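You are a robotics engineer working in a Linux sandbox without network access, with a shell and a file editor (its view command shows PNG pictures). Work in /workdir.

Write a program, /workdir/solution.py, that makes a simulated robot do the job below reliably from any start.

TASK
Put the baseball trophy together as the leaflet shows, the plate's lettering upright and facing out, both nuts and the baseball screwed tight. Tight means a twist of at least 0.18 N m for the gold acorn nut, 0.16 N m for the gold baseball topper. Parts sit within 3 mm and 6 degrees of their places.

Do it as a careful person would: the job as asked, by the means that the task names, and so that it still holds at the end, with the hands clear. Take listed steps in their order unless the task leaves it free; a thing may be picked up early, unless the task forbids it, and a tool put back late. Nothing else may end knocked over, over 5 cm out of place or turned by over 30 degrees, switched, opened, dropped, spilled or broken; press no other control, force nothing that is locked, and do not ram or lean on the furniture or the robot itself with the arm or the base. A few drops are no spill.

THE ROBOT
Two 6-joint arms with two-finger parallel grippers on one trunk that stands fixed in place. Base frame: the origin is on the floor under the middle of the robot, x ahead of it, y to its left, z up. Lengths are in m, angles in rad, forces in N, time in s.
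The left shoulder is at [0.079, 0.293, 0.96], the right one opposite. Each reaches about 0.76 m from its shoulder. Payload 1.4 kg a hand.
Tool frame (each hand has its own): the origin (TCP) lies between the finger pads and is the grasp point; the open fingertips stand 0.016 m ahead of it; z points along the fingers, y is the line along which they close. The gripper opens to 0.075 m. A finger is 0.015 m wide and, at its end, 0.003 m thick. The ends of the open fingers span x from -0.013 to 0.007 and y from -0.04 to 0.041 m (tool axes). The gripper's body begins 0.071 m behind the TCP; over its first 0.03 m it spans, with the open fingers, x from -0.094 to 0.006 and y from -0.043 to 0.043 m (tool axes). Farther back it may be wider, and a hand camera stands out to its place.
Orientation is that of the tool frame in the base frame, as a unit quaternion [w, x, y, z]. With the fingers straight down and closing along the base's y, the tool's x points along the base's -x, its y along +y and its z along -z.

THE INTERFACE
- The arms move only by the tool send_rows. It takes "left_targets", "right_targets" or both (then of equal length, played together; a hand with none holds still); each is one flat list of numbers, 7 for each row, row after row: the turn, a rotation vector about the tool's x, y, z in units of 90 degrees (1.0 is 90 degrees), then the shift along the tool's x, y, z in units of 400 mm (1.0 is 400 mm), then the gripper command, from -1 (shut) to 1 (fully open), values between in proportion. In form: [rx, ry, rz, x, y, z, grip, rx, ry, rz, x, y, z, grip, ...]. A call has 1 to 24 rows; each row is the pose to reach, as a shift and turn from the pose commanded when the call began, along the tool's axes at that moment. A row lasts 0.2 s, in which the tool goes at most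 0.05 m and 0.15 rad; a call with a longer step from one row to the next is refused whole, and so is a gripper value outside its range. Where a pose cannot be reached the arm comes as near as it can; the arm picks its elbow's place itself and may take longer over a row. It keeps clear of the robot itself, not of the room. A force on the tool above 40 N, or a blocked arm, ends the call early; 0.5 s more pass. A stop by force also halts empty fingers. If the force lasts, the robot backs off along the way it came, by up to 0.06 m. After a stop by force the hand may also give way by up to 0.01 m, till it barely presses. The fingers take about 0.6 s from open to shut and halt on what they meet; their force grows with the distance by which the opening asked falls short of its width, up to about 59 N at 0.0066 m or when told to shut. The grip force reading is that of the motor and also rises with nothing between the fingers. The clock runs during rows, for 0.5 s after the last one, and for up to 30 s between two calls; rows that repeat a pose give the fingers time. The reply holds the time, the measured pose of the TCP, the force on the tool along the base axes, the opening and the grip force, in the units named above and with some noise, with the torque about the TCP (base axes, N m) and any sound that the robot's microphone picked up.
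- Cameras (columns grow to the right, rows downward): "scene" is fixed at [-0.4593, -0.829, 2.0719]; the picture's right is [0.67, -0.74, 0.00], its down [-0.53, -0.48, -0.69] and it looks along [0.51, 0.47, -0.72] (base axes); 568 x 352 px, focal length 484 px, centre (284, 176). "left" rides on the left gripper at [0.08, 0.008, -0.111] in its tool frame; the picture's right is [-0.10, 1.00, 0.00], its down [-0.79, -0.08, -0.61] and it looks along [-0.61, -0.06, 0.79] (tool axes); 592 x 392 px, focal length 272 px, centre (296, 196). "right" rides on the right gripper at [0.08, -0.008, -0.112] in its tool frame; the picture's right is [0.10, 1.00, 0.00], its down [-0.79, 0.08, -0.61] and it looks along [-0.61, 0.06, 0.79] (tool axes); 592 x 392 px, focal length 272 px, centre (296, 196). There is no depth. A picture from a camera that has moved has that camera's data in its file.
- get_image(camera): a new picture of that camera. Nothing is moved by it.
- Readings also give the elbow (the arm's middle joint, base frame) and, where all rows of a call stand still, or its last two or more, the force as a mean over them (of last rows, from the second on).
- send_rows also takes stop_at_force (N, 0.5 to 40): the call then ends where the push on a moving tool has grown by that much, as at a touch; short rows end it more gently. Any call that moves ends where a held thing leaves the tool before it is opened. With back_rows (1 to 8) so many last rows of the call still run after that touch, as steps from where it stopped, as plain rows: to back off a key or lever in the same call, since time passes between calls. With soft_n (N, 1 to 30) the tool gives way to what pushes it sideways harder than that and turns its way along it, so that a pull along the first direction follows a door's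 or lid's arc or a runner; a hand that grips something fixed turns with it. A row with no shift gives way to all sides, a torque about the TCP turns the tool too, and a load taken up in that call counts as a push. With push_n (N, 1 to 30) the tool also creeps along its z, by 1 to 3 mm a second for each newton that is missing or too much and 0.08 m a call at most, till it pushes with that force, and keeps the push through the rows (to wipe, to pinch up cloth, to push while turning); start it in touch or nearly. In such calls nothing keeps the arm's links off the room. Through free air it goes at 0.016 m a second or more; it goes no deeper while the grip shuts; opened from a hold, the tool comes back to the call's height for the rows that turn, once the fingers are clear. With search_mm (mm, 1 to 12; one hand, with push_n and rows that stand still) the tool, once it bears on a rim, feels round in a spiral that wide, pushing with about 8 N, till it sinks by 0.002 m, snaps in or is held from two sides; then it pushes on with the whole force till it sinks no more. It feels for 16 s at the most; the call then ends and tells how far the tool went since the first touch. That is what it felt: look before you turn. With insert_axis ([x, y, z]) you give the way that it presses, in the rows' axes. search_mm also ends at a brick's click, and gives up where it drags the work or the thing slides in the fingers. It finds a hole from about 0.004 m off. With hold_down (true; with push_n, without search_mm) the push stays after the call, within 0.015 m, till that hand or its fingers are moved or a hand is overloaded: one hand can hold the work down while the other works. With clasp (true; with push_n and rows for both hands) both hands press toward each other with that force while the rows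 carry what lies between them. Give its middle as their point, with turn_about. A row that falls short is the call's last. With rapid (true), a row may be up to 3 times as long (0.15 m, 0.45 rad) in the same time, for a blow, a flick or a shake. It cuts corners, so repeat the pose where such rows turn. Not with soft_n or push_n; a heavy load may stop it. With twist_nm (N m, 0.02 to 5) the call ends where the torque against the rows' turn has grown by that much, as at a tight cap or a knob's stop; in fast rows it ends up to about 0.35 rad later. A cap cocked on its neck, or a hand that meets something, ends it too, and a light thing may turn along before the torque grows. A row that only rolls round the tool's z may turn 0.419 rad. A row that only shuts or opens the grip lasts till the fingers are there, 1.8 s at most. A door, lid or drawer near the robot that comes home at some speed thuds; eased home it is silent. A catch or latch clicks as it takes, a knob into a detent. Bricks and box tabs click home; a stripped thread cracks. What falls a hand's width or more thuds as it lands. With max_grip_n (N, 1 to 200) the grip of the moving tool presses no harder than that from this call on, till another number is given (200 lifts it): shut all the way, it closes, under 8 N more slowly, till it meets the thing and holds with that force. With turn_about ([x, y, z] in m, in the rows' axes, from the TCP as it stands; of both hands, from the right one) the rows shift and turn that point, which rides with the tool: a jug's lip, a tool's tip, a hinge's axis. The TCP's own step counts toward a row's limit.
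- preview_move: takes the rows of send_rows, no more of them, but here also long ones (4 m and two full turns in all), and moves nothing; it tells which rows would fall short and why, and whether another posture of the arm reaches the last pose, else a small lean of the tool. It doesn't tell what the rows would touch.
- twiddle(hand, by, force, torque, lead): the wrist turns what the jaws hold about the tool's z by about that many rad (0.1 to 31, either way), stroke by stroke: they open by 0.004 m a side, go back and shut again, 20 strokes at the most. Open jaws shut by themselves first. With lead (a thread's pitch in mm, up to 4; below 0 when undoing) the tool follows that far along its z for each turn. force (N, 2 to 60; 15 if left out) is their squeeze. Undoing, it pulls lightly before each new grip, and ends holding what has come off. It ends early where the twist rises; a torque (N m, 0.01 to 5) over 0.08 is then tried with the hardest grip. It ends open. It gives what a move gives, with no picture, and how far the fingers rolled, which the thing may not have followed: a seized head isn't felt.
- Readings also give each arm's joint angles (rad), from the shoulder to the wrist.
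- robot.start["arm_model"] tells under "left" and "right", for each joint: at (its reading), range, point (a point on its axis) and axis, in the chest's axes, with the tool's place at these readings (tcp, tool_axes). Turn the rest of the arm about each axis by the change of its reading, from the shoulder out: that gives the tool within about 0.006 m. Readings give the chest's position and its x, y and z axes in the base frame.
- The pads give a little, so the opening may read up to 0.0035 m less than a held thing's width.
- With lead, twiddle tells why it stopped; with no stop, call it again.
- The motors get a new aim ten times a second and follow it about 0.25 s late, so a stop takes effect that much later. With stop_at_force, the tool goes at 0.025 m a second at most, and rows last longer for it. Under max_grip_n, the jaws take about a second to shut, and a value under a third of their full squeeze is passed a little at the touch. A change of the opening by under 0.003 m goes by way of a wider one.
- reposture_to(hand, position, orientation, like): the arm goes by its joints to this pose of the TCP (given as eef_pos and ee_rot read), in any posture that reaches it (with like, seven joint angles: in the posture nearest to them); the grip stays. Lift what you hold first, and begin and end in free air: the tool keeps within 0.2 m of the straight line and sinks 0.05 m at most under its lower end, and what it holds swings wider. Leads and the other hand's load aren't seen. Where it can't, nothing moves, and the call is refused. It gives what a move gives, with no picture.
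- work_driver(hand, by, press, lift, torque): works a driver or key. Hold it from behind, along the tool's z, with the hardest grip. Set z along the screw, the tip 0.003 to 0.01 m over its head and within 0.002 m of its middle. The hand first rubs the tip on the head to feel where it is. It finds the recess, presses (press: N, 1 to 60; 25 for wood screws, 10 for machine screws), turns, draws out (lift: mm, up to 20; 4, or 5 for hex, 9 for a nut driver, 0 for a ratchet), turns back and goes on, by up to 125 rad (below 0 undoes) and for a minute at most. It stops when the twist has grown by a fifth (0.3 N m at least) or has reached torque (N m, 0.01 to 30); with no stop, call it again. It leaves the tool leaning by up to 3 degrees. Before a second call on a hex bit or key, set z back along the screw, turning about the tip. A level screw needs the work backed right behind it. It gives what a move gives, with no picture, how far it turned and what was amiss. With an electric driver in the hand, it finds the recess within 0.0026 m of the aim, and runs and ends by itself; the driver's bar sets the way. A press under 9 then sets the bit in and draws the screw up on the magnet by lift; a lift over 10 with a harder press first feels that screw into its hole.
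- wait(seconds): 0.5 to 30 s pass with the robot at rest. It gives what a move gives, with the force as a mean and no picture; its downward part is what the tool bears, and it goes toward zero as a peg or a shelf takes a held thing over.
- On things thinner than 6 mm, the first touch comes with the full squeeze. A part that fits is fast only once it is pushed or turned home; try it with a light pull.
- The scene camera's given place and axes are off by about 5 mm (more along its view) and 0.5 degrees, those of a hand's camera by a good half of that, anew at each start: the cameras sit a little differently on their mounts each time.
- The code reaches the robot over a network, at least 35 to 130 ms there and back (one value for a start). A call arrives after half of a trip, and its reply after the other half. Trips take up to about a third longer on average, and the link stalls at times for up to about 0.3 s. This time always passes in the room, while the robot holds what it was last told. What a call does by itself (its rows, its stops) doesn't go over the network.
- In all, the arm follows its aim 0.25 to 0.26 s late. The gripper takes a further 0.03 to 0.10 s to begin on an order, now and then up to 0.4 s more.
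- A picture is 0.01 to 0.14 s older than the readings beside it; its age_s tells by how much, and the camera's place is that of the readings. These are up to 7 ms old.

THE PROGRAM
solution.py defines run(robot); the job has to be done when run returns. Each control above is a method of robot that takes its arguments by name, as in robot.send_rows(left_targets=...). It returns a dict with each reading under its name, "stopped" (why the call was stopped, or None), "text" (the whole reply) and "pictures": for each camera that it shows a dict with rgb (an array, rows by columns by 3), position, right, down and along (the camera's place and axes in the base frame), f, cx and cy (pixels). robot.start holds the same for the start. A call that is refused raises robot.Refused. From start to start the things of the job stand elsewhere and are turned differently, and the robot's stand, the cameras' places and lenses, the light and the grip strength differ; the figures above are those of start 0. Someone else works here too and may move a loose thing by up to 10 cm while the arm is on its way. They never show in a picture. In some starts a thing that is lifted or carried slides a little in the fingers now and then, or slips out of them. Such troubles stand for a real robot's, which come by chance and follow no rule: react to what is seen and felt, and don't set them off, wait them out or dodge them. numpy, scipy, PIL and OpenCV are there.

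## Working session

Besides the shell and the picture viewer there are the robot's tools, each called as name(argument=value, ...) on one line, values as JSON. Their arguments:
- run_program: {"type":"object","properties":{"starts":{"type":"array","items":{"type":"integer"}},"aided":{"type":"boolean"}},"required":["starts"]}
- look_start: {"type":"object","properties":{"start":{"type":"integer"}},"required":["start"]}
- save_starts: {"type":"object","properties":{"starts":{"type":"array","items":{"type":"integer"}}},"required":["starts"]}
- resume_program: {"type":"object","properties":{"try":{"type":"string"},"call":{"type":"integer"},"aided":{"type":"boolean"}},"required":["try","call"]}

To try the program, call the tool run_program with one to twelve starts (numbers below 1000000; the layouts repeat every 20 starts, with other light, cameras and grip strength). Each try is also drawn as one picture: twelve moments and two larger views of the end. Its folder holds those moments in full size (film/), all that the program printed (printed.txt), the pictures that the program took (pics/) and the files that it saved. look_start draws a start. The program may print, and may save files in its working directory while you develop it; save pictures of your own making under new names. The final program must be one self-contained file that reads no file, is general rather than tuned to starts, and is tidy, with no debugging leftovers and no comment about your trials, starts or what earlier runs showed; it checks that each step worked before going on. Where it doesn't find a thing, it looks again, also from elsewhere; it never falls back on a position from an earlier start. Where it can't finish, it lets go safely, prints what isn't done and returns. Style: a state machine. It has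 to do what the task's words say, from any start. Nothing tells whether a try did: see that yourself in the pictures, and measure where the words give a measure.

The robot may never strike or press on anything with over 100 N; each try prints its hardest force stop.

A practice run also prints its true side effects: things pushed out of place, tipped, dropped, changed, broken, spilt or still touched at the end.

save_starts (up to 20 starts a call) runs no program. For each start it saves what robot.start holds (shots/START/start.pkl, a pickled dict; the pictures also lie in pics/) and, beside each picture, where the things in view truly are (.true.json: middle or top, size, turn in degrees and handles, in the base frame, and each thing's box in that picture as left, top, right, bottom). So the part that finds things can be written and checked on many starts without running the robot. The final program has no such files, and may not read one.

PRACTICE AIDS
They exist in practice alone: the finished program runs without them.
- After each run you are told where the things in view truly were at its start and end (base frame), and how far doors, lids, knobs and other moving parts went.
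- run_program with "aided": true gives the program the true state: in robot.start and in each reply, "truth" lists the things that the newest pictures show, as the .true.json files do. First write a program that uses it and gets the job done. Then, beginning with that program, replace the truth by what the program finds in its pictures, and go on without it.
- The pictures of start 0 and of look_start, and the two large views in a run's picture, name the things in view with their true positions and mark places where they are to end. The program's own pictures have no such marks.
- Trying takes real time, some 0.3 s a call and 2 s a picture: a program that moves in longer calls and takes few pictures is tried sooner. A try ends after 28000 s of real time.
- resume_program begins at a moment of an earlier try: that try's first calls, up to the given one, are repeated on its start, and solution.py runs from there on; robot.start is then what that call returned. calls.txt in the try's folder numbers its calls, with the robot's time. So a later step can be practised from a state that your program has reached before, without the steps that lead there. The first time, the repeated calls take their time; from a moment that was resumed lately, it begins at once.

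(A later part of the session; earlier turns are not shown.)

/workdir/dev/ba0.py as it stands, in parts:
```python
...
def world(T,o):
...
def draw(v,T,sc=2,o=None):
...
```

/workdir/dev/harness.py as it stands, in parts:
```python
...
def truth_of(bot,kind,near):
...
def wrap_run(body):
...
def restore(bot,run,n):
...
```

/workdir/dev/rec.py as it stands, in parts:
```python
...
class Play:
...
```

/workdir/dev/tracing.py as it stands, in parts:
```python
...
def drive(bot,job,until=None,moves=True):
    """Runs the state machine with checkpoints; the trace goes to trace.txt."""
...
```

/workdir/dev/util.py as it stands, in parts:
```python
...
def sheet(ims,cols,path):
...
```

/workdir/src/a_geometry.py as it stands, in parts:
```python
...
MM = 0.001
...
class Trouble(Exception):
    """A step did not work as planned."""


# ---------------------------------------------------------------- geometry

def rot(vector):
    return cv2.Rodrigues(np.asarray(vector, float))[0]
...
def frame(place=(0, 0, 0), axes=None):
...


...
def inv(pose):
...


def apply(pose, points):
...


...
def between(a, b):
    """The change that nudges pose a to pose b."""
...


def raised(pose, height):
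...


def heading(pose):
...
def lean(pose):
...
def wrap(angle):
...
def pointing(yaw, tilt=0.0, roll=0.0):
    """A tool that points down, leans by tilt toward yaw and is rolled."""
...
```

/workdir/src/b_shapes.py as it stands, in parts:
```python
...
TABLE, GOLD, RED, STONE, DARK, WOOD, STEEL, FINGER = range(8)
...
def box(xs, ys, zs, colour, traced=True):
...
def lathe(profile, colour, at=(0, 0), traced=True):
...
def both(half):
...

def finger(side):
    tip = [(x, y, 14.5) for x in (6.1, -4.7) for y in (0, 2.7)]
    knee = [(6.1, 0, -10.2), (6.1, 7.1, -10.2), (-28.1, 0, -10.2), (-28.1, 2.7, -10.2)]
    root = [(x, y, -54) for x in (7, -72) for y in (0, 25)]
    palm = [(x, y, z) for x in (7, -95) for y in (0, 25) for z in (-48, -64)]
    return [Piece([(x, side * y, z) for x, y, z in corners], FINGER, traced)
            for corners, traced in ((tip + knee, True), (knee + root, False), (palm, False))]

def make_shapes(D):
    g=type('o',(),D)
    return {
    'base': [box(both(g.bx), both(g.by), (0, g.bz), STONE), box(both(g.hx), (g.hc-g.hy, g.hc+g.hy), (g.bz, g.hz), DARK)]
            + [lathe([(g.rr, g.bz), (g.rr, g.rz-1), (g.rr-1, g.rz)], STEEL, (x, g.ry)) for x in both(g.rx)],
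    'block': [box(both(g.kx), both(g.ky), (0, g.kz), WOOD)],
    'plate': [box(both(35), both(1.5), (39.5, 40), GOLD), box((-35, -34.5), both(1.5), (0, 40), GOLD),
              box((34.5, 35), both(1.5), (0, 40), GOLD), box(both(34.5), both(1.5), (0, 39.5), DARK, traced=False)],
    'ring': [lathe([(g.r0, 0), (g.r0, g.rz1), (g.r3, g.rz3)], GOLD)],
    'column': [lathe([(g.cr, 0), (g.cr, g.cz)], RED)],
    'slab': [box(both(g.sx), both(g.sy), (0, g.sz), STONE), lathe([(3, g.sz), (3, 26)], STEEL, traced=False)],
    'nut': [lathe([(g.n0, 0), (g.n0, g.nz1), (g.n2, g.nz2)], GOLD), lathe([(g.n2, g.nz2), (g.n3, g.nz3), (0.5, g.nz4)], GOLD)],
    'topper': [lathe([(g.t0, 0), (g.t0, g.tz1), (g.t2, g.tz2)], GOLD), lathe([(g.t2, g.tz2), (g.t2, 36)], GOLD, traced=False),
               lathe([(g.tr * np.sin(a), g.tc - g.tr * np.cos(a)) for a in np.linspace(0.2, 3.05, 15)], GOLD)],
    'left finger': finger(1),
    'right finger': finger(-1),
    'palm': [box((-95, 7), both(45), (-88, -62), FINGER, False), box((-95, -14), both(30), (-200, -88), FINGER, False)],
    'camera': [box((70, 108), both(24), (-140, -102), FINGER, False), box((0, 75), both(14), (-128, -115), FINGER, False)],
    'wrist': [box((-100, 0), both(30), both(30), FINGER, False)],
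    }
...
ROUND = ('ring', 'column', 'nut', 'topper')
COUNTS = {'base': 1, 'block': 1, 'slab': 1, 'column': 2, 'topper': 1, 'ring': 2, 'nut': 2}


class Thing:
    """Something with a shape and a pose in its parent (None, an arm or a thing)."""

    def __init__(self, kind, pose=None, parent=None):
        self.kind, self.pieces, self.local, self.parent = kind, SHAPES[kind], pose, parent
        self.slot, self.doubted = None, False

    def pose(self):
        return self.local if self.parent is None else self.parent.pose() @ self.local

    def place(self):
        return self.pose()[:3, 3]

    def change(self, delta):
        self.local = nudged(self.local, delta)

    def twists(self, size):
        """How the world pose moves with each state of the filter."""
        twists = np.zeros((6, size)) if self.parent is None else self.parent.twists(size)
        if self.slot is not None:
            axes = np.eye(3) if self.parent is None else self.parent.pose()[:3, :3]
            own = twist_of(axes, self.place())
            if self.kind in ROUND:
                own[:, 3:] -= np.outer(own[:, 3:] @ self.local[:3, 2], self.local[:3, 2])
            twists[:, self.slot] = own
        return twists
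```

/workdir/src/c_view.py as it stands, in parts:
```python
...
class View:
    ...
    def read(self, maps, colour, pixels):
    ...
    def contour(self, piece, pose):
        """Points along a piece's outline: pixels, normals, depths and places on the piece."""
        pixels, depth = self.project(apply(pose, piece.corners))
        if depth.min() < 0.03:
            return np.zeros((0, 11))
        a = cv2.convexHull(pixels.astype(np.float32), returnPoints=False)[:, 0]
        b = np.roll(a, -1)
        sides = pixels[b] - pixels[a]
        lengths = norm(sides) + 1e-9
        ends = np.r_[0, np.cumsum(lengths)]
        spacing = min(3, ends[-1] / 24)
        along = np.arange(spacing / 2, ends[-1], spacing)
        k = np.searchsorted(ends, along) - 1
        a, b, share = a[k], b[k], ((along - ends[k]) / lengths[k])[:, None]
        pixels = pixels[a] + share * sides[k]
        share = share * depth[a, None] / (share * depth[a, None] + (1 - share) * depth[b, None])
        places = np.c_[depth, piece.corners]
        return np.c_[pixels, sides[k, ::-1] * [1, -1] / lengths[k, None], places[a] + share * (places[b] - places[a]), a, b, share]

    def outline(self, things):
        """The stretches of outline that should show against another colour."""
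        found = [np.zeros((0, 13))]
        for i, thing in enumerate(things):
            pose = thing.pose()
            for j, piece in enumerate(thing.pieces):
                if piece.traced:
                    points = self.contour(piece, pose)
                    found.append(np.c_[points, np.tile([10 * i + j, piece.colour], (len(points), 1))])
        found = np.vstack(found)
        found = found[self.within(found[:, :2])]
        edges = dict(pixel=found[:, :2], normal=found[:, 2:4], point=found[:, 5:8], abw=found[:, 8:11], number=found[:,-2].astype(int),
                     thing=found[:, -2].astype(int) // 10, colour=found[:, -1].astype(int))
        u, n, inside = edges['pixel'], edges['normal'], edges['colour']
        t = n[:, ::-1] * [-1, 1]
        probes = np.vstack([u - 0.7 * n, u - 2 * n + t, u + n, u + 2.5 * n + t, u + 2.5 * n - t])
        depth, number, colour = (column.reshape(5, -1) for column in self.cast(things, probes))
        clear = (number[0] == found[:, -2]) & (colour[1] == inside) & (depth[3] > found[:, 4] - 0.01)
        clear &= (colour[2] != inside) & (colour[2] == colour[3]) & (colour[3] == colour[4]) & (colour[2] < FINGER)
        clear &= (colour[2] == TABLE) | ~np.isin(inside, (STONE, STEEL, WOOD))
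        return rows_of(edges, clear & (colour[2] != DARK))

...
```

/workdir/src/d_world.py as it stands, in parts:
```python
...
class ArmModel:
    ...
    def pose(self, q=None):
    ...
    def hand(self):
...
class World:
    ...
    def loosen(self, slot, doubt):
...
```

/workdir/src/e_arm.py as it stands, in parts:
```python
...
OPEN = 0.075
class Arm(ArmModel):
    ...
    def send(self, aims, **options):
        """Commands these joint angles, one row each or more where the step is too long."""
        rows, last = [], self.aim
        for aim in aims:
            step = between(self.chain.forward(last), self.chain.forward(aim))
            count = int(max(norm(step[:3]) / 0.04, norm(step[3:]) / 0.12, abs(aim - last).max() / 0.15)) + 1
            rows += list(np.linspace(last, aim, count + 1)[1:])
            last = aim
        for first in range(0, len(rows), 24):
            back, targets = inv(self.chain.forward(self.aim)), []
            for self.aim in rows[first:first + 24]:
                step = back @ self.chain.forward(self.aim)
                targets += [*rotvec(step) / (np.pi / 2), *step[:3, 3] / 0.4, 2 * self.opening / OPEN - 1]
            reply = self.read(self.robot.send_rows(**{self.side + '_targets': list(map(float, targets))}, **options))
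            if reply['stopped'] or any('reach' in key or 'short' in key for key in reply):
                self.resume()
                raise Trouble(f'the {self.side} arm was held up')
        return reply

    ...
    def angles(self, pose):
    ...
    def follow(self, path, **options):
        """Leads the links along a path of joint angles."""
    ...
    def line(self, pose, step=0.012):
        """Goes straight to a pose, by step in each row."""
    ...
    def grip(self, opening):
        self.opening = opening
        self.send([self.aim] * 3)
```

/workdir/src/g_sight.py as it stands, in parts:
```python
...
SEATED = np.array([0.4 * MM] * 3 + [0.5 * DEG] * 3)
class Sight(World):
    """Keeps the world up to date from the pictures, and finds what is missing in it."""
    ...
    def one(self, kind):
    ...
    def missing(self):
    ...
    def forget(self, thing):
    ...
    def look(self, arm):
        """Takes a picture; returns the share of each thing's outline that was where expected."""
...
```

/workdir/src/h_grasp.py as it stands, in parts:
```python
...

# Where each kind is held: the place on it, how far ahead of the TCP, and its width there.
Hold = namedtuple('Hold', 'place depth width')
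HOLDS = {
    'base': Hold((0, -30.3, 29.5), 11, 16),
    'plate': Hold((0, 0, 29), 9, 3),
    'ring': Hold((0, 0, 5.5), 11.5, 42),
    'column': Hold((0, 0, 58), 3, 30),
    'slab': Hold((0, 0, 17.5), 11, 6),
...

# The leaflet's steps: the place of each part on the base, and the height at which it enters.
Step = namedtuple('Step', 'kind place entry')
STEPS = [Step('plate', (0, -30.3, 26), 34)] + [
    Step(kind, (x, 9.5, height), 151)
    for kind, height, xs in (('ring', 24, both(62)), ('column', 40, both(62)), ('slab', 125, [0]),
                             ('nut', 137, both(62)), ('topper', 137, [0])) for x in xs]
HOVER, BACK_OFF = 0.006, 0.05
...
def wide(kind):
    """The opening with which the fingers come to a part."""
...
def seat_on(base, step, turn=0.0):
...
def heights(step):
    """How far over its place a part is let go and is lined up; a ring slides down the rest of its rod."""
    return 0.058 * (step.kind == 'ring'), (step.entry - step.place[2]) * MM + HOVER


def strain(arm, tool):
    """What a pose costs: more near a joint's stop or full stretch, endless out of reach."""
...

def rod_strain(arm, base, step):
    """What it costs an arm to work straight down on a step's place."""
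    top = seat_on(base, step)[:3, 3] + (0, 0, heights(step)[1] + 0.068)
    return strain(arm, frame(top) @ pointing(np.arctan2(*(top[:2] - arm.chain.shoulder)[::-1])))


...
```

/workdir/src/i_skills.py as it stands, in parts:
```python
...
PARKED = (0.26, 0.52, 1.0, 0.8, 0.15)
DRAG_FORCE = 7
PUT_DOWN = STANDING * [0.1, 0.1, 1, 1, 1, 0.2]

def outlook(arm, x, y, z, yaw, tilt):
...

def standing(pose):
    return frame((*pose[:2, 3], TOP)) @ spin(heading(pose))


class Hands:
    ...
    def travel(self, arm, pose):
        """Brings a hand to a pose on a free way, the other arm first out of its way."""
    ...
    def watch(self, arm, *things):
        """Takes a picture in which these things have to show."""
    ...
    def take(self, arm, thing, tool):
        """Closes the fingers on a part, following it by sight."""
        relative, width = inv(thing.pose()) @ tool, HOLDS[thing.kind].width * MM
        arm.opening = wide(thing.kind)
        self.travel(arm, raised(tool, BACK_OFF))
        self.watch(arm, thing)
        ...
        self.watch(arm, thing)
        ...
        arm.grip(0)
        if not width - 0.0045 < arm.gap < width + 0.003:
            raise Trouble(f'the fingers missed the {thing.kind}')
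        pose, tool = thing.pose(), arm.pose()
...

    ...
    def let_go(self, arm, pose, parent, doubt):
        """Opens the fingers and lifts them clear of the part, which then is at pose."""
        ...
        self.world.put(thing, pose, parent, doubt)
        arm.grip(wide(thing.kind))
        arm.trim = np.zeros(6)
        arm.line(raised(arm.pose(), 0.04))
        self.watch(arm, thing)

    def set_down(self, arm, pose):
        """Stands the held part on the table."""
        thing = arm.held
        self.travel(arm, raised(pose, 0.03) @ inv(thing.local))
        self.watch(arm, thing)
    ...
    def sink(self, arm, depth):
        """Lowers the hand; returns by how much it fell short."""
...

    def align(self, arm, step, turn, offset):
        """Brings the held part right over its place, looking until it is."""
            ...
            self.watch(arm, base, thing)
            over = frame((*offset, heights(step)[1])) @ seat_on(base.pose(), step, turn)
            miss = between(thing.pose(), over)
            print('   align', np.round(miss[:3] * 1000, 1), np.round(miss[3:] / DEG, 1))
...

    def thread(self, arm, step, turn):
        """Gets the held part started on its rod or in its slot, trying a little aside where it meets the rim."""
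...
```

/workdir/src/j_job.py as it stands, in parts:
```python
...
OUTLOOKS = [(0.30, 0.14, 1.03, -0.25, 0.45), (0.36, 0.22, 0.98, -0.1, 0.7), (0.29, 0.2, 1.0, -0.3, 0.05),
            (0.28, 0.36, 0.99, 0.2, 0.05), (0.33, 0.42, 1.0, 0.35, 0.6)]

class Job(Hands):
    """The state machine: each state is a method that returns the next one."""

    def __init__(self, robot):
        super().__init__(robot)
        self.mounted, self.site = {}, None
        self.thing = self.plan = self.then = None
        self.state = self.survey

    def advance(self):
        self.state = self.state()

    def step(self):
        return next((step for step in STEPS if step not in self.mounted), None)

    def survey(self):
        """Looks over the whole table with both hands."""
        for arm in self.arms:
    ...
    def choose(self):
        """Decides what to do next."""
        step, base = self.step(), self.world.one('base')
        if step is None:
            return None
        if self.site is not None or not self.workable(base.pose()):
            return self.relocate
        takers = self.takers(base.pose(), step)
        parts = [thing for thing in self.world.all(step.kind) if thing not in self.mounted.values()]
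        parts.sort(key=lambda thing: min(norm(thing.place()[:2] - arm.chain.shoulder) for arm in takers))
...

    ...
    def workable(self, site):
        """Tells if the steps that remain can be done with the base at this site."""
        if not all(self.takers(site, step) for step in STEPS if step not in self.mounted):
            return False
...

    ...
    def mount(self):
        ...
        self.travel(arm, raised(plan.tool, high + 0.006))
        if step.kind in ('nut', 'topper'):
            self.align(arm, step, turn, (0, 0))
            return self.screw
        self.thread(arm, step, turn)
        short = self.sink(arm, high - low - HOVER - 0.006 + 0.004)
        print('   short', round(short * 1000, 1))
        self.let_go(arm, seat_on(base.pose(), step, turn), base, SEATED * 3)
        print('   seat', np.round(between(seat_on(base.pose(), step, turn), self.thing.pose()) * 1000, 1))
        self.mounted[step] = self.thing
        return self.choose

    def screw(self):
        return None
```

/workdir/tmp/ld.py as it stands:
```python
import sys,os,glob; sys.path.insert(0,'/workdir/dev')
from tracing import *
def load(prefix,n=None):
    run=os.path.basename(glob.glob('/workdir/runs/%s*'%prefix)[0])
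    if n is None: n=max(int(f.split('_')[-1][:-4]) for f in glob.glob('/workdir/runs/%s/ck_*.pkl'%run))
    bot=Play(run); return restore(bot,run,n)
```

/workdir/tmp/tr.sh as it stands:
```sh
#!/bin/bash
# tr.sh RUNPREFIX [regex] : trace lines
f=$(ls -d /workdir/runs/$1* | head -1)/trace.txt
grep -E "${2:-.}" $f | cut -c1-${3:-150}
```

```bash
cd /workdir; cat >> tmp/ld.py <<'E'
def states(prefix,lo=0,hi=10**9):
    """Yields (bot, job) at each checkpoint of a run, the bot set to replay from there."""
    run=os.path.basename(glob.glob('/workdir/runs/%s*'%prefix)[0])
    ns=sorted(int(f.split('_')[-1][:-4]) for f in glob.glob('/workdir/runs/%s/ck_*.pkl'%run)); bot=Play(run)
    for n,nxt in zip(ns,ns[1:]+[10**9]):
        if nxt>lo and n<=hi:
            job=restore(bot,run,n); bot.n0=ns[0]; bot.k=n-ns[0]; bot.stop=min(nxt,hi); yield bot,job
def replay(bot,job):
    import contextlib
    with contextlib.redirect_stdout(open(os.devnull,'w')):
        try:
            while job.state: job.advance()
        except (End,Trouble) as e: return e
def centre(T):
    p=apply(T.pose(),CORNERS[T.kind]); return (p.min(0)+p.max(0))/2
E
cat > tmp/held.py <<'E'
from ld import *
out=[]; f=Sight.look
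def g(W,arm):
    r=f(W,arm)
    if arm.held:
        T=arm.held; t=truth_of(bot,T.kind,centre(T)); B=W.one('base'); b=truth_of(bot,'base',centre(B))
        off=np.zeros(3) if b is None else centre(B)-b['centre']
        if t: out.append('%d %-6s err %s tilt %.1f true %d share %.2f local %s'%(bot.n,T.kind,np.round((centre(T)-t['centre']-off*[1,1,0])*1000,1),lean(T.pose())/DEG,t['tilt'],r.get(T,-1),np.round(T.local[:3,3]*1000,1)))
    return r
Sight.look=g
for bot,job in states(sys.argv[1],*map(int,sys.argv[2:])): replay(bot,job)
print('\n'.join(out))
E
cat > tmp/ovz.py <<'E'
from ld import *
# ovz.py RUN calls scale x0,y0,x1,y1 [cols]: zoomed overlays (turned picture) of the looks at these calls
calls=[int(c) for c in sys.argv[2].split(',')]; sc=int(sys.argv[3]); x0,y0,x1,y1=map(int,sys.argv[4].split(',')); ims=[]; f=Sight.look
def g(W,arm):
    r=f(W,arm)
    if bot.n==c: ims.append(draw(np.clip(W.view.image,0,255).astype(np.uint8),W.view,W.things+arm.hand(),sc=sc,crop=(592-x1,392-y1,592-x0,392-y0)))
    return r
Sight.look=g
for c in calls:
    for bot,job in states(sys.argv[1],c-1,c): replay(bot,job)
sheet(ims,int(sys.argv[5]) if len(sys.argv)>5 else len(ims),'/workdir/tmp/a.png'); print(len(ims))
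E
cd tmp; python3 held.py 020 107; python3 ovz.py 020 117,119 3 200,130,400,380
```

```text
117 column err [ 1.1 -1.7  0.5] tilt 0.4 true 0 share 0.98 local [-0.7 -0.2 59.9]
119 column err [-0.9 -0.8  0.6] tilt 0.6 true 1 share 0.92 local [-0.9 -0.1 64.3]
123 column err [-1.5 -0.   0.5] tilt 1.4 true 1 share 0.98 local [-0.9 -0.1 64.5]
139 column err [-0.3  0.2 -1. ] tilt 0.5 true 0 share 1.00 local [-1.3  0.1 60.9]
142 column err [-0.2 -0.5 -1.2] tilt 0.6 true 1 share 1.00 local [-1.3  0.  63.2]
159 slab   err [ 1.   0.6 -0.6] tilt 0.9 true 1 share 0.78 local [-0.9  0.  28.6]
162 slab   err [-0.  -0.8 -1.3] tilt 0.6 true 0 share 0.95 local [-1.2  0.1 33.4]
166 slab   err [-0.2  0.  -1. ] tilt 0.7 true 1 share 0.96 local [-1.3  0.1 33.6]
2
```

View /workdir/tmp/a.png

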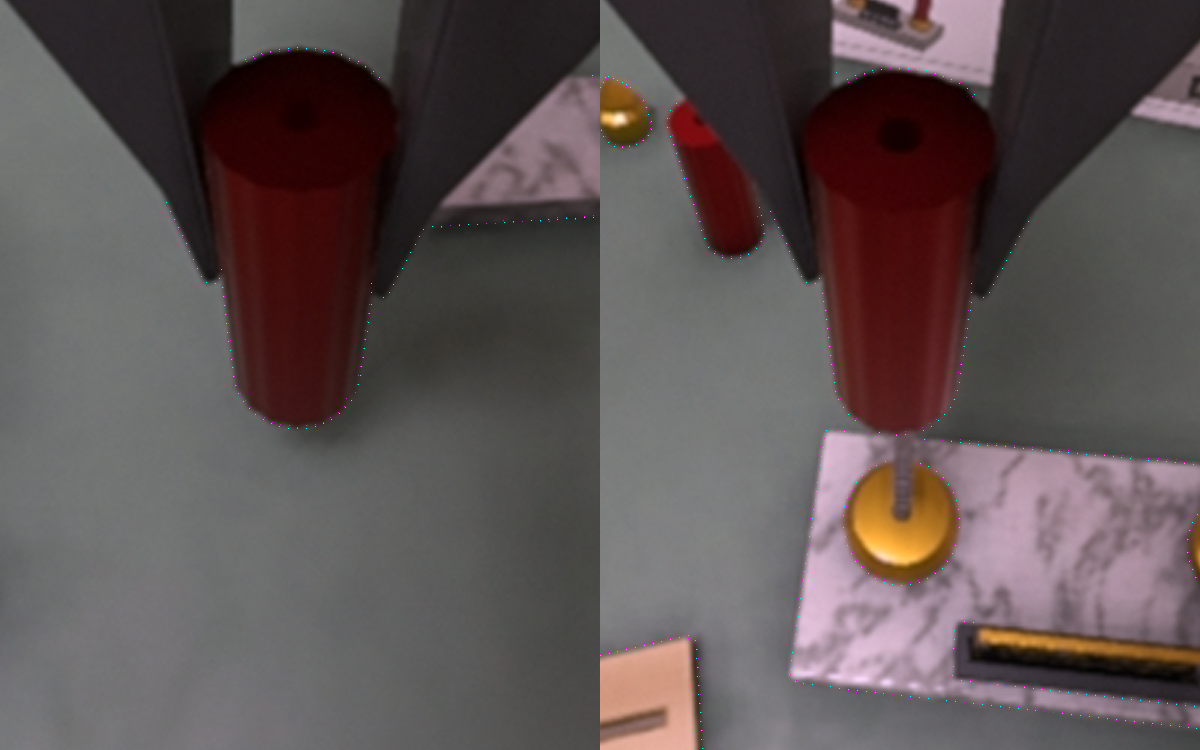

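```bash
cd /workdir; python3 - <<'E'
p='src/a_geometry.py'; s=open(p).read()
s=s.replace('''    """A step did not work as planned."""
''','''    """A step did not work as planned."""


class Resisted(Trouble):
    """A turn was stopped by the torque against it."""
''')
open(p,'w').write(s)
p='src/e_arm.py'; s=open(p).read()
s=s.replace("""                raise Trouble(f'the {self.side} arm was held up')
""","""                raise (Resisted if 'torque' in str(reply['stopped']) else Trouble)(f'the {self.side} arm was held up')
""")
s=s.replace('''        self.send([self.aim] * 3)
''','''        self.send([self.aim] * 3)

    def feels(self, kind):
        """Tells if the fingers are as far apart as a part of this kind is wide."""
        width = HOLDS[kind].width * MM
        return max(width - 0.0045, width / 3) < self.gap < width + 0.003
''')
open(p,'w').write(s)
p='src/h_grasp.py'; s=open(p).read()
holds=s[s.index("# Where each kind is held"):s.index("# The leaflet's steps")]
s=s.replace(holds,'')
s=s.replace('''def rod_strain(arm, base, step):
    """What it costs an arm to work straight down on a step's place."""
    top = seat_on(base, step)[:3, 3] + (0, 0, heights(step)[1] + 0.068)
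    return strain(arm, frame(top) @ pointing(np.arctan2(*(top[:2] - arm.chain.shoulder)[::-1])))
''','''def plumb(arm, place, roll=0.0):
    """The tool pointing straight down at a place, rolled from where its wrist is straight."""
    return frame(place) @ pointing(np.arctan2(*(place[:2] - arm.chain.shoulder)[::-1]), 0, roll)


def rod_strain(arm, base, step):
    """What it costs an arm to work straight down on a step's place."""
    return strain(arm, plumb(arm, seat_on(base, step)[:3, 3] + (0, 0, heights(step)[1] + 0.068)))
''')
open(p,'w').write(s)
p='src/b_shapes.py'; s=open(p).read()
a=s.index("D=dict("); b=s.index("def finger(")
s=s[:a]+"\n"+s[b:]
a=s.index("def make_shapes"); b=s.index("ROUND = ")
s=s[:a]+'''
SHAPES = {
    'base': [box(both(95), both(42), (0, 24), STONE), box(both(41), (-38.3, -22.3), (24, 34), DARK)]
    + [lathe([(3, 24), (3, 149.5), (2, 150.5)], STEEL, (x, 9.5)) for x in both(62)],
    'block': [box(both(45), both(22), (0, 12.7), WOOD)],
    'plate': [box(both(35), both(1.5), (39.5, 40), GOLD), box((-35, -34.5), both(1.5), (0, 40), GOLD),
              box((34.5, 35), both(1.5), (0, 40), GOLD), box(both(34.5), both(1.5), (0, 39.5), DARK, traced=False)],
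    'ring': [lathe([(21, 0), (21, 7.5), (16.5, 15.6)], GOLD)],
    'column': [lathe([(14.8, 0), (14.8, 85)], RED)],
    'slab': [box(both(85), both(26), (0, 12), STONE), lathe([(3, 12), (3, 26)], STEEL, traced=False)],
    'nut': [lathe([(13.2, 0), (13.2, 16), (9, 21)], GOLD), lathe([(9, 21), (9.5, 26), (0.5, 40.5)], GOLD)],
    'topper': [lathe([(19.6, 0), (19.6, 9.6), (7.4, 24)], GOLD), lathe([(7.4, 24), (7.4, 36)], GOLD, traced=False),
               lathe([(27 * np.sin(a), 59.7 - 27 * np.cos(a)) for a in np.linspace(0.2, 3.05, 15)], GOLD)],
    'left finger': finger(1),
    'right finger': finger(-1),
    'palm': [box((-95, 7), both(45), (-88, -62), FINGER, False), box((-95, -14), both(30), (-200, -88), FINGER, False)],
    'camera': [box((70, 108), both(24), (-140, -102), FINGER, False), box((0, 75), both(14), (-128, -115), FINGER, False)],
    'wrist': [box((-100, 0), both(30), both(30), FINGER, False)],
}
'''+s[b:]
s=s.replace("COUNTS = {","THREADED = ('nut', 'topper')\nCOUNTS = {")
s=s.replace("\n\nclass Thing:","\n"+holds.rstrip()+"\n\n\nclass Thing:")
open(p,'w').write(s)

p='src/c_view.py'; s=open(p).read()
s=s.replace("return np.zeros((0, 11))","return np.zeros((0, 8))").replace("places[a] + share * (places[b] - places[a]), a, b, share]","places[a] + share * (places[b] - places[a])]")
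s=s.replace("np.zeros((0, 13))","np.zeros((0, 10))").replace(" abw=found[:, 8:11], number=found[:,-2].astype(int),"," number=found[:, -2].astype(int),")
open(p,'w').write(s)

p='src/i_skills.py'; s=open(p).read()
s=s.replace("PUT_DOWN =","""THREAD = 6 * MM  # how far a nut runs down its thread, by a millimetre each turn
STROKE = 1.95  # how far the hand rolls to either side
TIGHT = 0.36  # N m beyond the wrist's friction: twice what is asked, half of what would turn the trophy
PUT_DOWN =""")
s=s.replace("""        relative, width = inv(thing.pose()) @ tool, HOLDS[thing.kind].width * MM
""","""        relative = inv(thing.pose()) @ tool
""")
s=s.replace("        if not width - 0.0045 < arm.gap < width + 0.003:\n","        if not arm.feels(thing.kind):\n")
s=s.replace('''    def align(self''','''    def seat(self, step, turn=0.0):
        """Where a part belongs; the topper's stud is on the slab, which has some play on its rods."""
        pose = seat_on(self.world.one('base').pose(), step, turn)
        if step.kind == 'topper':
            pose[:2, 3] = self.world.one('slab').place()[:2]
        return pose

    def align(self''')
s=s.replace("@ seat_on(base.pose(), step, turn)\n","@ self.seat(step, turn)\n")
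s+='''
    def swing(self, arm, place, roll, **options):
        """Rolls the hand, pointing down at a place, to an angle; returns the torque against tightening."""
        start = roll_of(arm, place)
        rolls = np.linspace(start, roll, int(abs(roll - start) / 0.1) + 2)[1:]
        return arm.follow([arm.angles(plumb(arm, place, one)) for one in rolls], **options)[arm.side + '_moment'][2]

    def stroke(self, arm, place, idle):
        """Turns what the fingers hold as far as the wrist goes; tells if it came tight on the way."""
        try:
            idle.append(self.swing(arm, place, -STROKE, twist_nm=0.15))
        except Resisted:
            torques = [0]
            while roll_of(arm, place) > -STROKE:
                torques.append(self.swing(arm, place, roll_of(arm, place) - 0.04) - np.median(idle))
                print('   torque', round(torques[-1], 2))
                if min(torques[-2:]) > TIGHT:
                    return True
        return False

    def screw(self, arm, thing, step):
        """Turns a part that sits on its thread down till it is tight."""
        hold, idle = HOLDS[thing.kind], [0.05]

        def place():
            rest = np.clip(thing.place()[2] - self.seat(step)[2, 3], 0, THREAD)
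            return self.seat(step)[:3, 3] + (0, 0, rest + (hold.place[2] + hold.depth - 1) * MM)

        arm.opening = wide(thing.kind)
        self.travel(arm, raised(plumb(arm, place(), STROKE), 0.04))
        self.watch(arm, thing)
        arm.line(plumb(arm, place(), STROKE), 0.006)
        for _ in range(16):
            self.watch(arm, thing)
            arm.grip(0)
            if not arm.feels(thing.kind):
                raise Trouble(f'the fingers missed the {thing.kind}')
            tight = self.stroke(arm, place(), idle)
            print('   stroke', np.round((thing.place() - self.seat(step)[:3, 3]) * 1000, 1), idle[-1])
            arm.grip(wide(thing.kind))
            if tight:
                return self.withdraw(arm, thing)
            thing.change(np.array([0, 0, -STROKE / np.pi * MM, 0, 0, 0]))
            self.world.loosen(thing.slot, SEATED * [0, 0, 1, 0, 0, 0])
            self.swing(arm, place(), STROKE)
        raise Trouble(f'the {thing.kind} does not get tight')
'''
s=s.replace('''        arm.grip(wide(thing.kind))
        arm.trim = np.zeros(6)
        arm.line(raised(arm.pose(), 0.04))
        self.watch(arm, thing)
''','''        arm.grip(wide(thing.kind))
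        self.withdraw(arm, thing)

    def withdraw(self, arm, *things):
        """Lifts the open fingers straight up, and checks that these things have stayed."""
        arm.trim = np.zeros(6)
        arm.line(raised(arm.pose(), 0.04))
        self.watch(arm, *things)
''')
s=s.replace('''def standing(pose):''','''def roll_of(arm, place):
    return wrap(heading(arm.pose(arm.goal)) - heading(plumb(arm, place)))


def standing(pose):''')
open(p,'w').write(s)

p='src/j_job.py'; s=open(p).read()
s=s.replace('''        self.mounted, self.site = {}, None
''','''        self.mounted, self.done, self.troubles, self.site = {}, set(), Counter(), None
''')
s=s.replace('''        self.state = self.state()
''','''        try:
            self.state = self.state()
        except (Trouble, self.arms[0].robot.Refused) as trouble:
            print(f'Trouble: {trouble}')
            self.troubles[self.step()] += 1
            self.state = self.recover if self.troubles[self.step()] < PATIENCE else None
''')
s=s.replace("for step in STEPS if step not in self.mounted), None)","for step in STEPS if step not in self.done), None)")
s=s.replace("for step in STEPS if step not in self.mounted):","for step in STEPS if step not in self.done):")
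s=s.replace('''        step, base = self.step(), self.world.one('base')
        if step is None:
            return None
''','''        step = self.step()
        if step is None:
            return self.inspect
        if self.world.missing():
            return self.search
        base = self.world.one('base')
''')
s=s.replace('''        takers = self.takers(base.pose(), step)
        parts''','''        if step in self.mounted:
            return self.tighten
        takers = self.takers(base.pose(), step)
        parts''')
a=s.index("        if step.kind in ('nut', 'topper'):")
s=s[:a]+'''        self.thread(arm, step, turn)
        short = self.sink(arm, high - low - HOVER - 0.006 + 0.003)
        print('   short', round(short * 1000, 1))
        if step.kind in THREADED:
            self.stroke(arm, np.r_[self.seat(step)[:2, 3], arm.pose(arm.goal)[2, 3]], [0.05])
        self.mounted[step] = self.thing
        self.let_go(arm, raised(self.seat(step, turn), THREAD * (step.kind in THREADED)), base, SEATED * 3)
        print('   seat', np.round(between(self.seat(step, turn), self.thing.pose()) * 1000, 1))
        if step.kind not in THREADED:
            self.done.add(step)
        return self.choose

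    def tighten(self):
        """Screws the part that was put on last tight."""
        step, base = self.step(), self.world.one('base').pose()
        self.screw(min(self.arms, key=lambda arm: rod_strain(arm, base, step)), self.mounted[step], step)
        print('   seat', np.round(between(self.seat(step), self.mounted[step].pose())[:3] * 1000, 1))
        self.done.add(step)
        return self.choose

    def search(self):
        """Looks from one place after another till nothing is missing."""
        for arm in sorted(self.arms, key=lambda arm: arm is not self.active):
            for place in OUTLOOKS:
                self.travel(arm, outlook(arm, *place))
                self.world.look(arm)
                if not self.world.missing():
                    return self.choose
        raise Trouble(f'the {self.world.missing()[0]} is nowhere to be seen')

    def recover(self):
        """Gets the hand free after a trouble."""
        arm = self.active
        if arm.held and arm.feels(arm.held.kind):
            return None
        if arm.held:
            self.world.forget(arm.held)
            arm.held = None
            return None
        arm.grip(max(arm.opening, min(OPEN, arm.gap + 0.02)))
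        self.withdraw(arm)
        return self.choose

    def inspect(self):
        self.travel(self.active, outlook(self.active, *PARKED))
        return None
'''
s=s.replace("\n\nclass Job","PATIENCE = 4  # troubles in one step before the job is given up\n\n\nclass Job").replace("0.6)]\nPATIENCE","0.6)]\nPATIENCE")
open(p,'w').write(s)
p='src/h_grasp.py'; s=open(p).read()
s=s.replace("    return 0.058 * (step.kind == 'ring'), (step","    return {'ring': 0.058, 'nut': 0.006, 'topper': 0.006}.get(step.kind, 0), (step")
open(p,'w').write(s)
E
cat > tmp/full.sh <<'E'
#!/bin/bash
cat > /workdir/solution.py <<F
import sys; sys.path.insert(0,'/workdir/dev')
from tracing import *
def body(bot):
    drive(bot,Job(bot))
run=wrap_run(body)
F
E
chmod +x tmp/full.sh; tmp/full.sh; cd src; python3 -c "import j_job"; sed -n 1,12p j_job.py
```

```text
from i_skills import *
# ------------------------------------------------------------------ the job

# Places to look from, for the left hand: x, y, z, yaw, tilt.
OUTLOOKS = [(0.30, 0.14, 1.03, -0.25, 0.45), (0.36, 0.22, 0.98, -0.1, 0.7), (0.29, 0.2, 1.0, -0.3, 0.05),
            (0.28, 0.36, 0.99, 0.2, 0.05), (0.33, 0.42, 1.0, 0.35, 0.6)]
PATIENCE = 4  # troubles in one step before the job is given up


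class Job(Hands):
    """The state machine: each state is a method that returns the next one."""
```

run_program(starts=[16,0,4,5], aided=true)

```text
start 16: the program ran to its end; ended at 1554 s after 844 calls; force stops 0; side effects: none; picture: runs/028_start16/film.png
truly, at the start (base frame, m): lettered plate middle [0.286, -0.038, 0.744], turned -67.0 degrees; gold foot ring middle [0.383, 0.056, 0.728], turned 62.0 degrees; red column middle [0.5, -0.027, 0.762], turned 62.0 degrees; gold foot ring middle [0.46, -0.351, 0.728], turned 31.0 degrees; red column middle [0.331, -0.389, 0.762], turned -89.0 degrees; marble top slab middle [0.412, -0.507, 0.733], turned -95.0 degrees; gold acorn nut middle [0.554, 0.052, 0.74], turned 52.0 degrees; gold acorn nut middle [0.302, -0.296, 0.74], turned -144.0 degrees; gold baseball topper middle [0.498, 0.228, 0.763], turned -95.0 degrees; slotted block middle [0.286, -0.038, 0.726], turned -67.0 degrees; marble trophy base middle [0.433, -0.162, 0.796], turned -93.0 degrees; leaflet middle [0.713, -0.184, 0.853], turned -95.0 degrees
truly, at the end (base frame, m): lettered plate middle [0.336, -0.195, 0.766], turned -89.0 degrees; gold foot ring middle [0.377, -0.257, 0.752], turned 78.0 degrees; red column middle [0.377, -0.258, 0.802], turned 136.0 degrees; gold foot ring middle [0.375, -0.132, 0.752], turned 32.0 degrees; red column middle [0.375, -0.133, 0.802], turned -74.0 degrees; marble top slab middle [0.376, -0.195, 0.858], turned -89.0 degrees; gold acorn nut middle [0.377, -0.257, 0.877], turned -50.0 degrees; gold acorn nut middle [0.376, -0.133, 0.877], turned -106.0 degrees; gold baseball topper middle [0.376, -0.195, 0.9], turned -137.0 degrees; marble trophy base middle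 [0.367, -0.195, 0.796], turned -89.0 degrees; slotted block middle [0.285, -0.037, 0.726], turned -66.0 degrees; folded grey jeans middle [0.48, 0.607, 0.76], turned -92.0 degrees; leaflet middle [0.713, -0.184, 0.853], turned -95.0 degrees; folded grey jeans middle [0.488, 0.608, 0.733], turned -95.0 degrees
844 look r ba0.13 bl0.71 nu0.68 to0.06 sl0.18 nu0.00 pl0.00 
Trouble: the topper is not where it should be

start 0: the program ran to its end; ended at 549 s after 313 calls; force stops 0; side effects: tr nut2 on the floor; picture: runs/028_start0/film.png
truly, at the start (base frame, m): lettered plate middle [0.498, 0.198, 0.744], turned -96.0 degrees; gold foot ring middle [0.58, 0.159, 0.728], turned 45.0 degrees; red column middle [0.378, 0.017, 0.762], turned 5.0 degrees; gold foot ring middle [0.64, -0.207, 0.728], turned 26.0 degrees; red column middle [0.399, -0.412, 0.762], turned 90.0 degrees; marble top slab middle [0.487, -0.272, 0.733], turned -62.0 degrees; gold acorn nut middle [0.55, 0.285, 0.74], turned -123.0 degrees; gold acorn nut middle [0.376, -0.19, 0.74], turned -166.0 degrees; gold baseball topper middle [0.665, 0.188, 0.763], turned -119.0 degrees; slotted block middle [0.498, 0.198, 0.726], turned -96.0 degrees; marble trophy base middle [0.575, -0.021, 0.796], turned -93.0 degrees
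truly, at the end (base frame, m): lettered plate middle [0.348, -0.196, 0.766], turned -93.0 degrees; gold foot ring middle [0.384, -0.259, 0.752], turned 62.0 degrees; red column middle [0.384, -0.26, 0.802], turned -50.0 degrees; gold foot ring middle [0.39, -0.135, 0.752], turned 37.0 degrees; red column middle [0.39, -0.135, 0.802], turned 103.0 degrees; marble top slab middle [0.387, -0.198, 0.858], turned -93.0 degrees; gold acorn nut middle [0.55, 0.285, 0.74], turned -123.0 degrees; gold acorn nut middle [0.65, -0.217, 0.014], turned 93.0 degrees; gold baseball topper middle [0.665, 0.188, 0.763], turned -119.0 degrees; marble trophy base middle [0.378, -0.197, 0.796], turned -93.0 degrees
313 grip gap 74.6 0.1
Trouble: the right arm cannot reach that far

start 4: the program ran to its end; ended at 574 s after 315 calls; force stops 0; side effects: none; picture: runs/028_start4/film.png
truly, at the start (base frame, m): lettered plate middle [0.444, 0.198, 0.744], turned -109.0 degrees; gold foot ring middle [0.625, 0.123, 0.728], turned 15.0 degrees; red column middle [0.505, 0.387, 0.762], turned -172.0 degrees; gold foot ring middle [0.508, -0.28, 0.728], turned 22.0 degrees; red column middle [0.433, -0.165, 0.762], turned 106.0 degrees; marble top slab middle [0.428, -0.444, 0.733], turned 28.0 degrees; gold acorn nut middle [0.468, 0.065, 0.74], turned -103.0 degrees; gold acorn nut middle [0.615, -0.241, 0.74], turned 86.0 degrees; gold baseball topper middle [0.653, 0.277, 0.763], turned -91.0 degrees; slotted block middle [0.444, 0.198, 0.726], turned -109.0 degrees; marble trophy base middle [0.539, -0.056, 0.796], turned -93.0 degrees
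truly, at the end (base frame, m): lettered plate middle [0.334, -0.203, 0.766], turned -94.0 degrees; gold foot ring middle [0.37, -0.268, 0.752], turned -33.0 degrees; red column middle [0.37, -0.267, 0.802], turned 76.0 degrees; gold foot ring middle [0.377, -0.144, 0.752], turned 18.0 degrees; red column middle [0.377, -0.144, 0.802], turned 103.0 degrees; marble top slab middle [0.374, -0.206, 0.858], turned 87.0 degrees; gold acorn nut middle [0.378, -0.144, 0.883], turned -111.0 degrees; gold acorn nut middle [0.615, -0.241, 0.74], turned 86.0 degrees; gold baseball topper middle [0.653, 0.277, 0.763], turned -91.0 degrees; marble trophy base middle [0.364, -0.205, 0.796], turned -94.0 degrees; slotted block middle [0.444, 0.198, 0.726], turned -110.0 degrees; leaflet middle [0.817, -0.072, 0.853], turned -93.0 degrees; folded grey jeans middle [0.586, 0.713, 0.76], turned -92.0 degrees
315 look r ba0.44 sl0.00 bl0.97 ri0.00 nu0.00 pl0.00 
Trouble: the nut is not where it should be

start 5: the program ran to its end; ended at 507 s after 282 calls; force stops 0; side effects: none; picture: runs/028_start5/film.png
truly, at the start (base frame, m): lettered plate middle [0.437, 0.12, 0.744], turned -113.0 degrees; gold foot ring middle [0.627, 0.099, 0.728], turned 66.0 degrees; red column middle [0.394, 0.033, 0.762], turned -94.0 degrees; gold foot ring middle [0.435, -0.231, 0.728], turned 61.0 degrees; red column middle [0.427, -0.421, 0.762], turned -115.0 degrees; marble top slab middle [0.336, -0.317, 0.733], turned 98.0 degrees; gold acorn nut middle [0.568, 0.049, 0.74], turned 107.0 degrees; gold acorn nut middle [0.55, -0.321, 0.74], turned -44.0 degrees; gold baseball topper middle [0.488, 0.237, 0.763], turned 100.0 degrees; marble trophy base middle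 [0.504, -0.092, 0.796], turned -93.0 degrees; slotted block middle [0.437, 0.12, 0.726], turned -113.0 degrees; leaflet middle [0.78, -0.12, 0.853], turned -93.0 degrees
truly, at the end (base frame, m): lettered plate middle [0.306, -0.096, 0.766], turned -94.0 degrees; gold foot ring middle [0.342, -0.16, 0.752], turned -139.0 degrees; red column middle [0.341, -0.16, 0.802], turned 173.0 degrees; gold foot ring middle [0.35, -0.037, 0.752], turned 72.0 degrees; red column middle [0.349, -0.036, 0.802], turned -92.0 degrees; marble top slab middle [0.345, -0.097, 0.858], turned 86.0 degrees; gold acorn nut middle [0.568, 0.049, 0.74], turned 107.0 degrees; gold acorn nut middle [0.35, -0.036, 0.883], turned 171.0 degrees; gold baseball topper middle [0.488, 0.237, 0.763], turned 100.0 degrees; marble trophy base middle [0.336, -0.098, 0.796], turned -94.0 degrees; slotted block middle [0.434, 0.118, 0.726], turned -113.0 degrees; folded grey jeans middle [0.55, 0.678, 0.76], turned -92.0 degrees; leaflet middle [0.78, -0.12, 0.853], turned -93.0 degrees; folded grey jeans middle [0.558, 0.679, 0.733], turned -95.0 degrees
282 look r ba0.32 bl0.98 co0.65 nu0.00 sl0.00 ri0.00 ri0.00 pl0.00 
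Trouble: the nut is not where it should be
```

```bash
cd /workdir; for s in 4 5; do echo "--- $s"; tmp/tr.sh 028_start$s '' 130 | grep -A22 -m1 'tighten' | grep -v grip; done; echo --- 0; tmp/tr.sh 028_start0 '' 130 | tail -42 | head -32
```

```text
--- 4
== 289 tighten
291 follow r err [-1.1  1.7 -1.4] [0.2 0.4 0.3] trim [0 0 0 0 0 0] F [-0. -0.  1.]
292 look r ba0.62 sl0.00 bl0.98 ri0.33 nu0.39 pl0.00 
293 follow r err [-1.2  2.   0.4] [-0.1  0.1  0.6] trim [0 0 0 0 0 0] F [1. 0. 1.]
294 look r ba0.43 sl0.00 bl1.00 ri0.00 nu0.00 pl0.00 
Trouble: the nut is not where it should be
== 294 recover
296 follow r err [1.6 0.7 0.6] [-0.  -0.2  0.2] trim [0 0 0 0 0 0] F [ 1. -0. -2.]
297 look r ba0.49 sl0.00 bl0.98 ri0.48 nu0.40 pl0.00 
== 297 choose
== 297 tighten
298 follow r err [ 1.1 -0.1  1.9] [-0.2 -0.3 -0. ] trim [0 0 0 0 0 0] F [-1.  1. -2.]
299 look r ba0.48 sl0.00 bl0.98 ri0.35 nu0.44 pl0.00 
300 follow r err [-0.1  0.1 -1.5] [-0.4 -0.1  0. ] trim [0 0 0 0 0 0] F [-2. -2.  1.]
301 look r ba0.43 sl0.00 bl0.96 ri0.00 nu0.00 pl0.00 
Trouble: the nut is not where it should be
== 301 recover
303 follow r err [ 1.1  0.2 -0.1] [ 0.  -0.2  0.1] trim [0 0 0 0 0 0] F [ 1. -0. -2.]
304 look r ba0.58 sl0.00 bl0.97 ri0.57 nu0.44 pl0.00 
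== 304 choose
== 304 tighten
--- 5
== 256 tighten
258 follow r err [-3.2  1.4 -2.4] [0.3 0.2 0.1] trim [0 0 0 0 0 0] F [ 1. -1.  2.]
259 look r ba0.33 bl0.94 nu0.39 sl0.39 ri0.35 ri0.00 pl0.00 
260 follow r err [-1.7  1.3 -1.3] [-0.1 -0.2  0.3] trim [0 0 0 0 0 0] F [ 0. -0.  2.]
261 look r ba0.32 bl0.99 co0.43 nu0.00 sl0.00 ri0.00 ri0.00 pl0.00 
Trouble: the nut is not where it should be
== 261 recover
263 follow r err [-0.5 -0.7 -1. ] [ 0.  -0.1  0.1] trim [0 0 0 0 0 0] F [ 0.  1. -2.]
264 look r ba0.31 bl0.94 nu0.52 sl0.41 ri0.38 ri0.00 pl0.00 
== 264 choose
== 264 tighten
265 follow r err [-0.3 -1.4 -0.7] [-0.2 -0.   0.2] trim [0 0 0 0 0 0] F [-1.  0. -2.]
266 look r ba0.30 bl0.93 nu0.47 sl0.42 ri0.43 ri0.00 pl0.00 
267 follow r err [-0.2 -0.4 -2.6] [-0.3 -0.  -0.2] trim [0 0 0 0 0 0] F [ 1. -0.  1.]
268 look r ba0.35 bl0.97 co0.55 nu0.00 sl0.00 co0.60 ri0.00 ri0.00 pl0.00 
Trouble: the nut is not where it should be
== 268 recover
270 follow r err [-1.2 -0.7 -0.8] [-0.1  0.1  0.1] trim [0 0 0 0 0 0] F [-0. -1. -2.]
271 look r ba0.28 bl0.96 nu0.44 sl0.42 ri0.58 ri0.00 pl0.00 
== 271 choose
== 271 tighten
--- 0
== 285 fetch slab right [ 0.48 -0.46] tilt 0 mount [ 0.39 -0.2 ]
286 follow r err [-2.7 -3.6 -2. ] [-0.4  0.2 -0.7] trim [0 0 0 0 0 0] F [-0.  1.  2.]
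287 look r sl1.00 pl0.00 
288 follow r err [-1.1 -3.7 -0.7] [-0.5  0.2 -0.4] trim [0 0 0 0 0 0] F [1. 0. 1.]
289 look r sl0.99 pl0.00 
292 settle r err [-2.2  0.6 -1.7] [ 0.1  0.3 -0. ] trim [  2   2 -17   8  -3   2] F [-6.  2.  1.]
293 follow r err [-0.6 -0.2  1.8] [ 0.1  0.2 -0. ] trim [  2   2 -17   8  -3   2] F [-2.  1.  1.]
294 grip gap 4.6 58.6
295 follow r err [-0.7 -0.3 -8.9] [ 0.1  0.4 -0. ] trim [  2   2 -17   8  -3   2] F [-0.  1. -4.]
296 look r sl0.97 pl0.00 | held [ 1.5  0.  30. ] [ 0.8  0.6 59.2]
== 296 mount
297 follow r err [-0.7  2.3 -6.5] [0.3 0.4 0.1] trim [0 0 0 0 0 0] F [ 1. -1. -1.]
298 look r ba0.89 bl0.97 pl0.90 co0.60 ri0.81 sl0.99 co0.79 to1.00 ri0.88 | held [ 1.5  0.  30.1] [ 0.7  0.2 87.4]
   align [ 1.1 -0.6  0.4] [-0.3 -0.4 -0.1]
300 settle r err [-0.2 -0.1 -0.7] [-0.   0.2 -0.1] trim [ -6  -4 -10  10   0  -5] F [-1. -0. -2.]
301 look r ba0.90 bl0.97 pl0.95 co0.60 ri0.84 sl0.99 co0.80 to0.97 ri0.85 | held [ 1.5  0.  30.1] [ 0.3  0.3 87.3]
   align [0.3 0.3 1.1] [ 0.  -0.2  0.1]
302 follow r err [ 0.2 -0.  -3. ] [-0.1  0.3 -0.1] trim [ -6  -4 -10  10   0  -5] F [ 2. -1. -2.]
   short -3.0
303 follow r err [0.6 0.1 2.3] [-0.   0.3 -0.1] trim [ -6  -4 -10  10   0  -5] F [1. 0. 3.]
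   short 2.3
304 grip gap 29.6 0.3
305 follow r err [-1.9  2.6 -0.8] [-0.   0.3 -0. ] trim [0 0 0 0 0 0] F [-1. -1. -2.]
306 look r ba0.91 bl0.97 pl0.92 ri0.96 sl1.00 to1.00 ri0.96 
   seat [-0.6 -0.  -0.9 -1.3  7.3 -1.1]
== 306 choose
Trouble: the nut is out of reach
== 306 recover
307 grip gap 49.7 0.1
308 follow r err [-1.8  1.4 -0.4] [ 0.2  0.3 -0.1] trim [0 0 0 0 0 0] F [-0. -0. -2.]
309 look r ba0.82 bl0.94 sl1.00 to0.98 ri1.00 pl0.50 
== 309 choose
```

```bash
cd /workdir; for s in 16 0 4 5; do d=runs/028_start$s; echo $s $(stat -c %y $d/solution.py | cut -c12-19) first $(ls -tr $d/ck_* | head -1 | xargs stat -c %y | cut -c12-19) last $(ls -t $d/ck_* | head -1 | xargs stat -c %y | cut -c12-19) film $(stat -c %y $d/film.png | cut -c12-19) pics $(grep -c get_image $d/calls.txt) $(du -sh $d | cut -f1); done; df -h /workdir | tail -1; tmp/tr.sh 028_start16 '^==|Trouble' 100 | awk '{printf "%s:%s ", $2,$3}'; echo; tail -3 runs/028_start16/printed.txt | cut -c1-200
```

```text
16 18:52:10 first 18:52:12 last 19:52:05 film 00:00:00 pics 126 83M
0 18:52:11 first 18:52:14 last 19:03:25 film 00:00:00 pics 92 63M
4 18:52:12 first 18:52:14 last 19:03:51 film 00:00:00 pics 94 65M
5 18:52:10 first 18:52:11 last 19:03:01 film 00:00:00 pics 86 58M
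/dev/vda        252G  2.0G   80G   3% /
0:survey 22:choose 22:relocate 22:fetch 30:haul 40:choose 40:fetch 52:mount 63:choose 63:fetch 75:mount 93:choose 93:fetch 103:mount 115:choose 115:fetch 125:mount 135:choose 135:fetch 145:mount 156:choose 156:fetch 167:mount 179:choose 179:fetch 190:mount 206:choose 206:tighten 577:choose 577:fetch 591:ferry 598:choose 598:fetch 610:mount 634:choose 634:tighten 723:choose 723:fetch 735:ferry 742:choose 742:fetch 756:mount 767:choose 767:tighten the:topper 829:recover 832:choose 832:tighten the:topper 834:recover 837:choose 837:tighten the:topper 839:recover 842:choose 842:tighten the:topper 
844 look r ba0.13 bl0.71 nu0.68 to0.06 sl0.18 nu0.00 pl0.00 
Trouble: the topper is not where it should be
```

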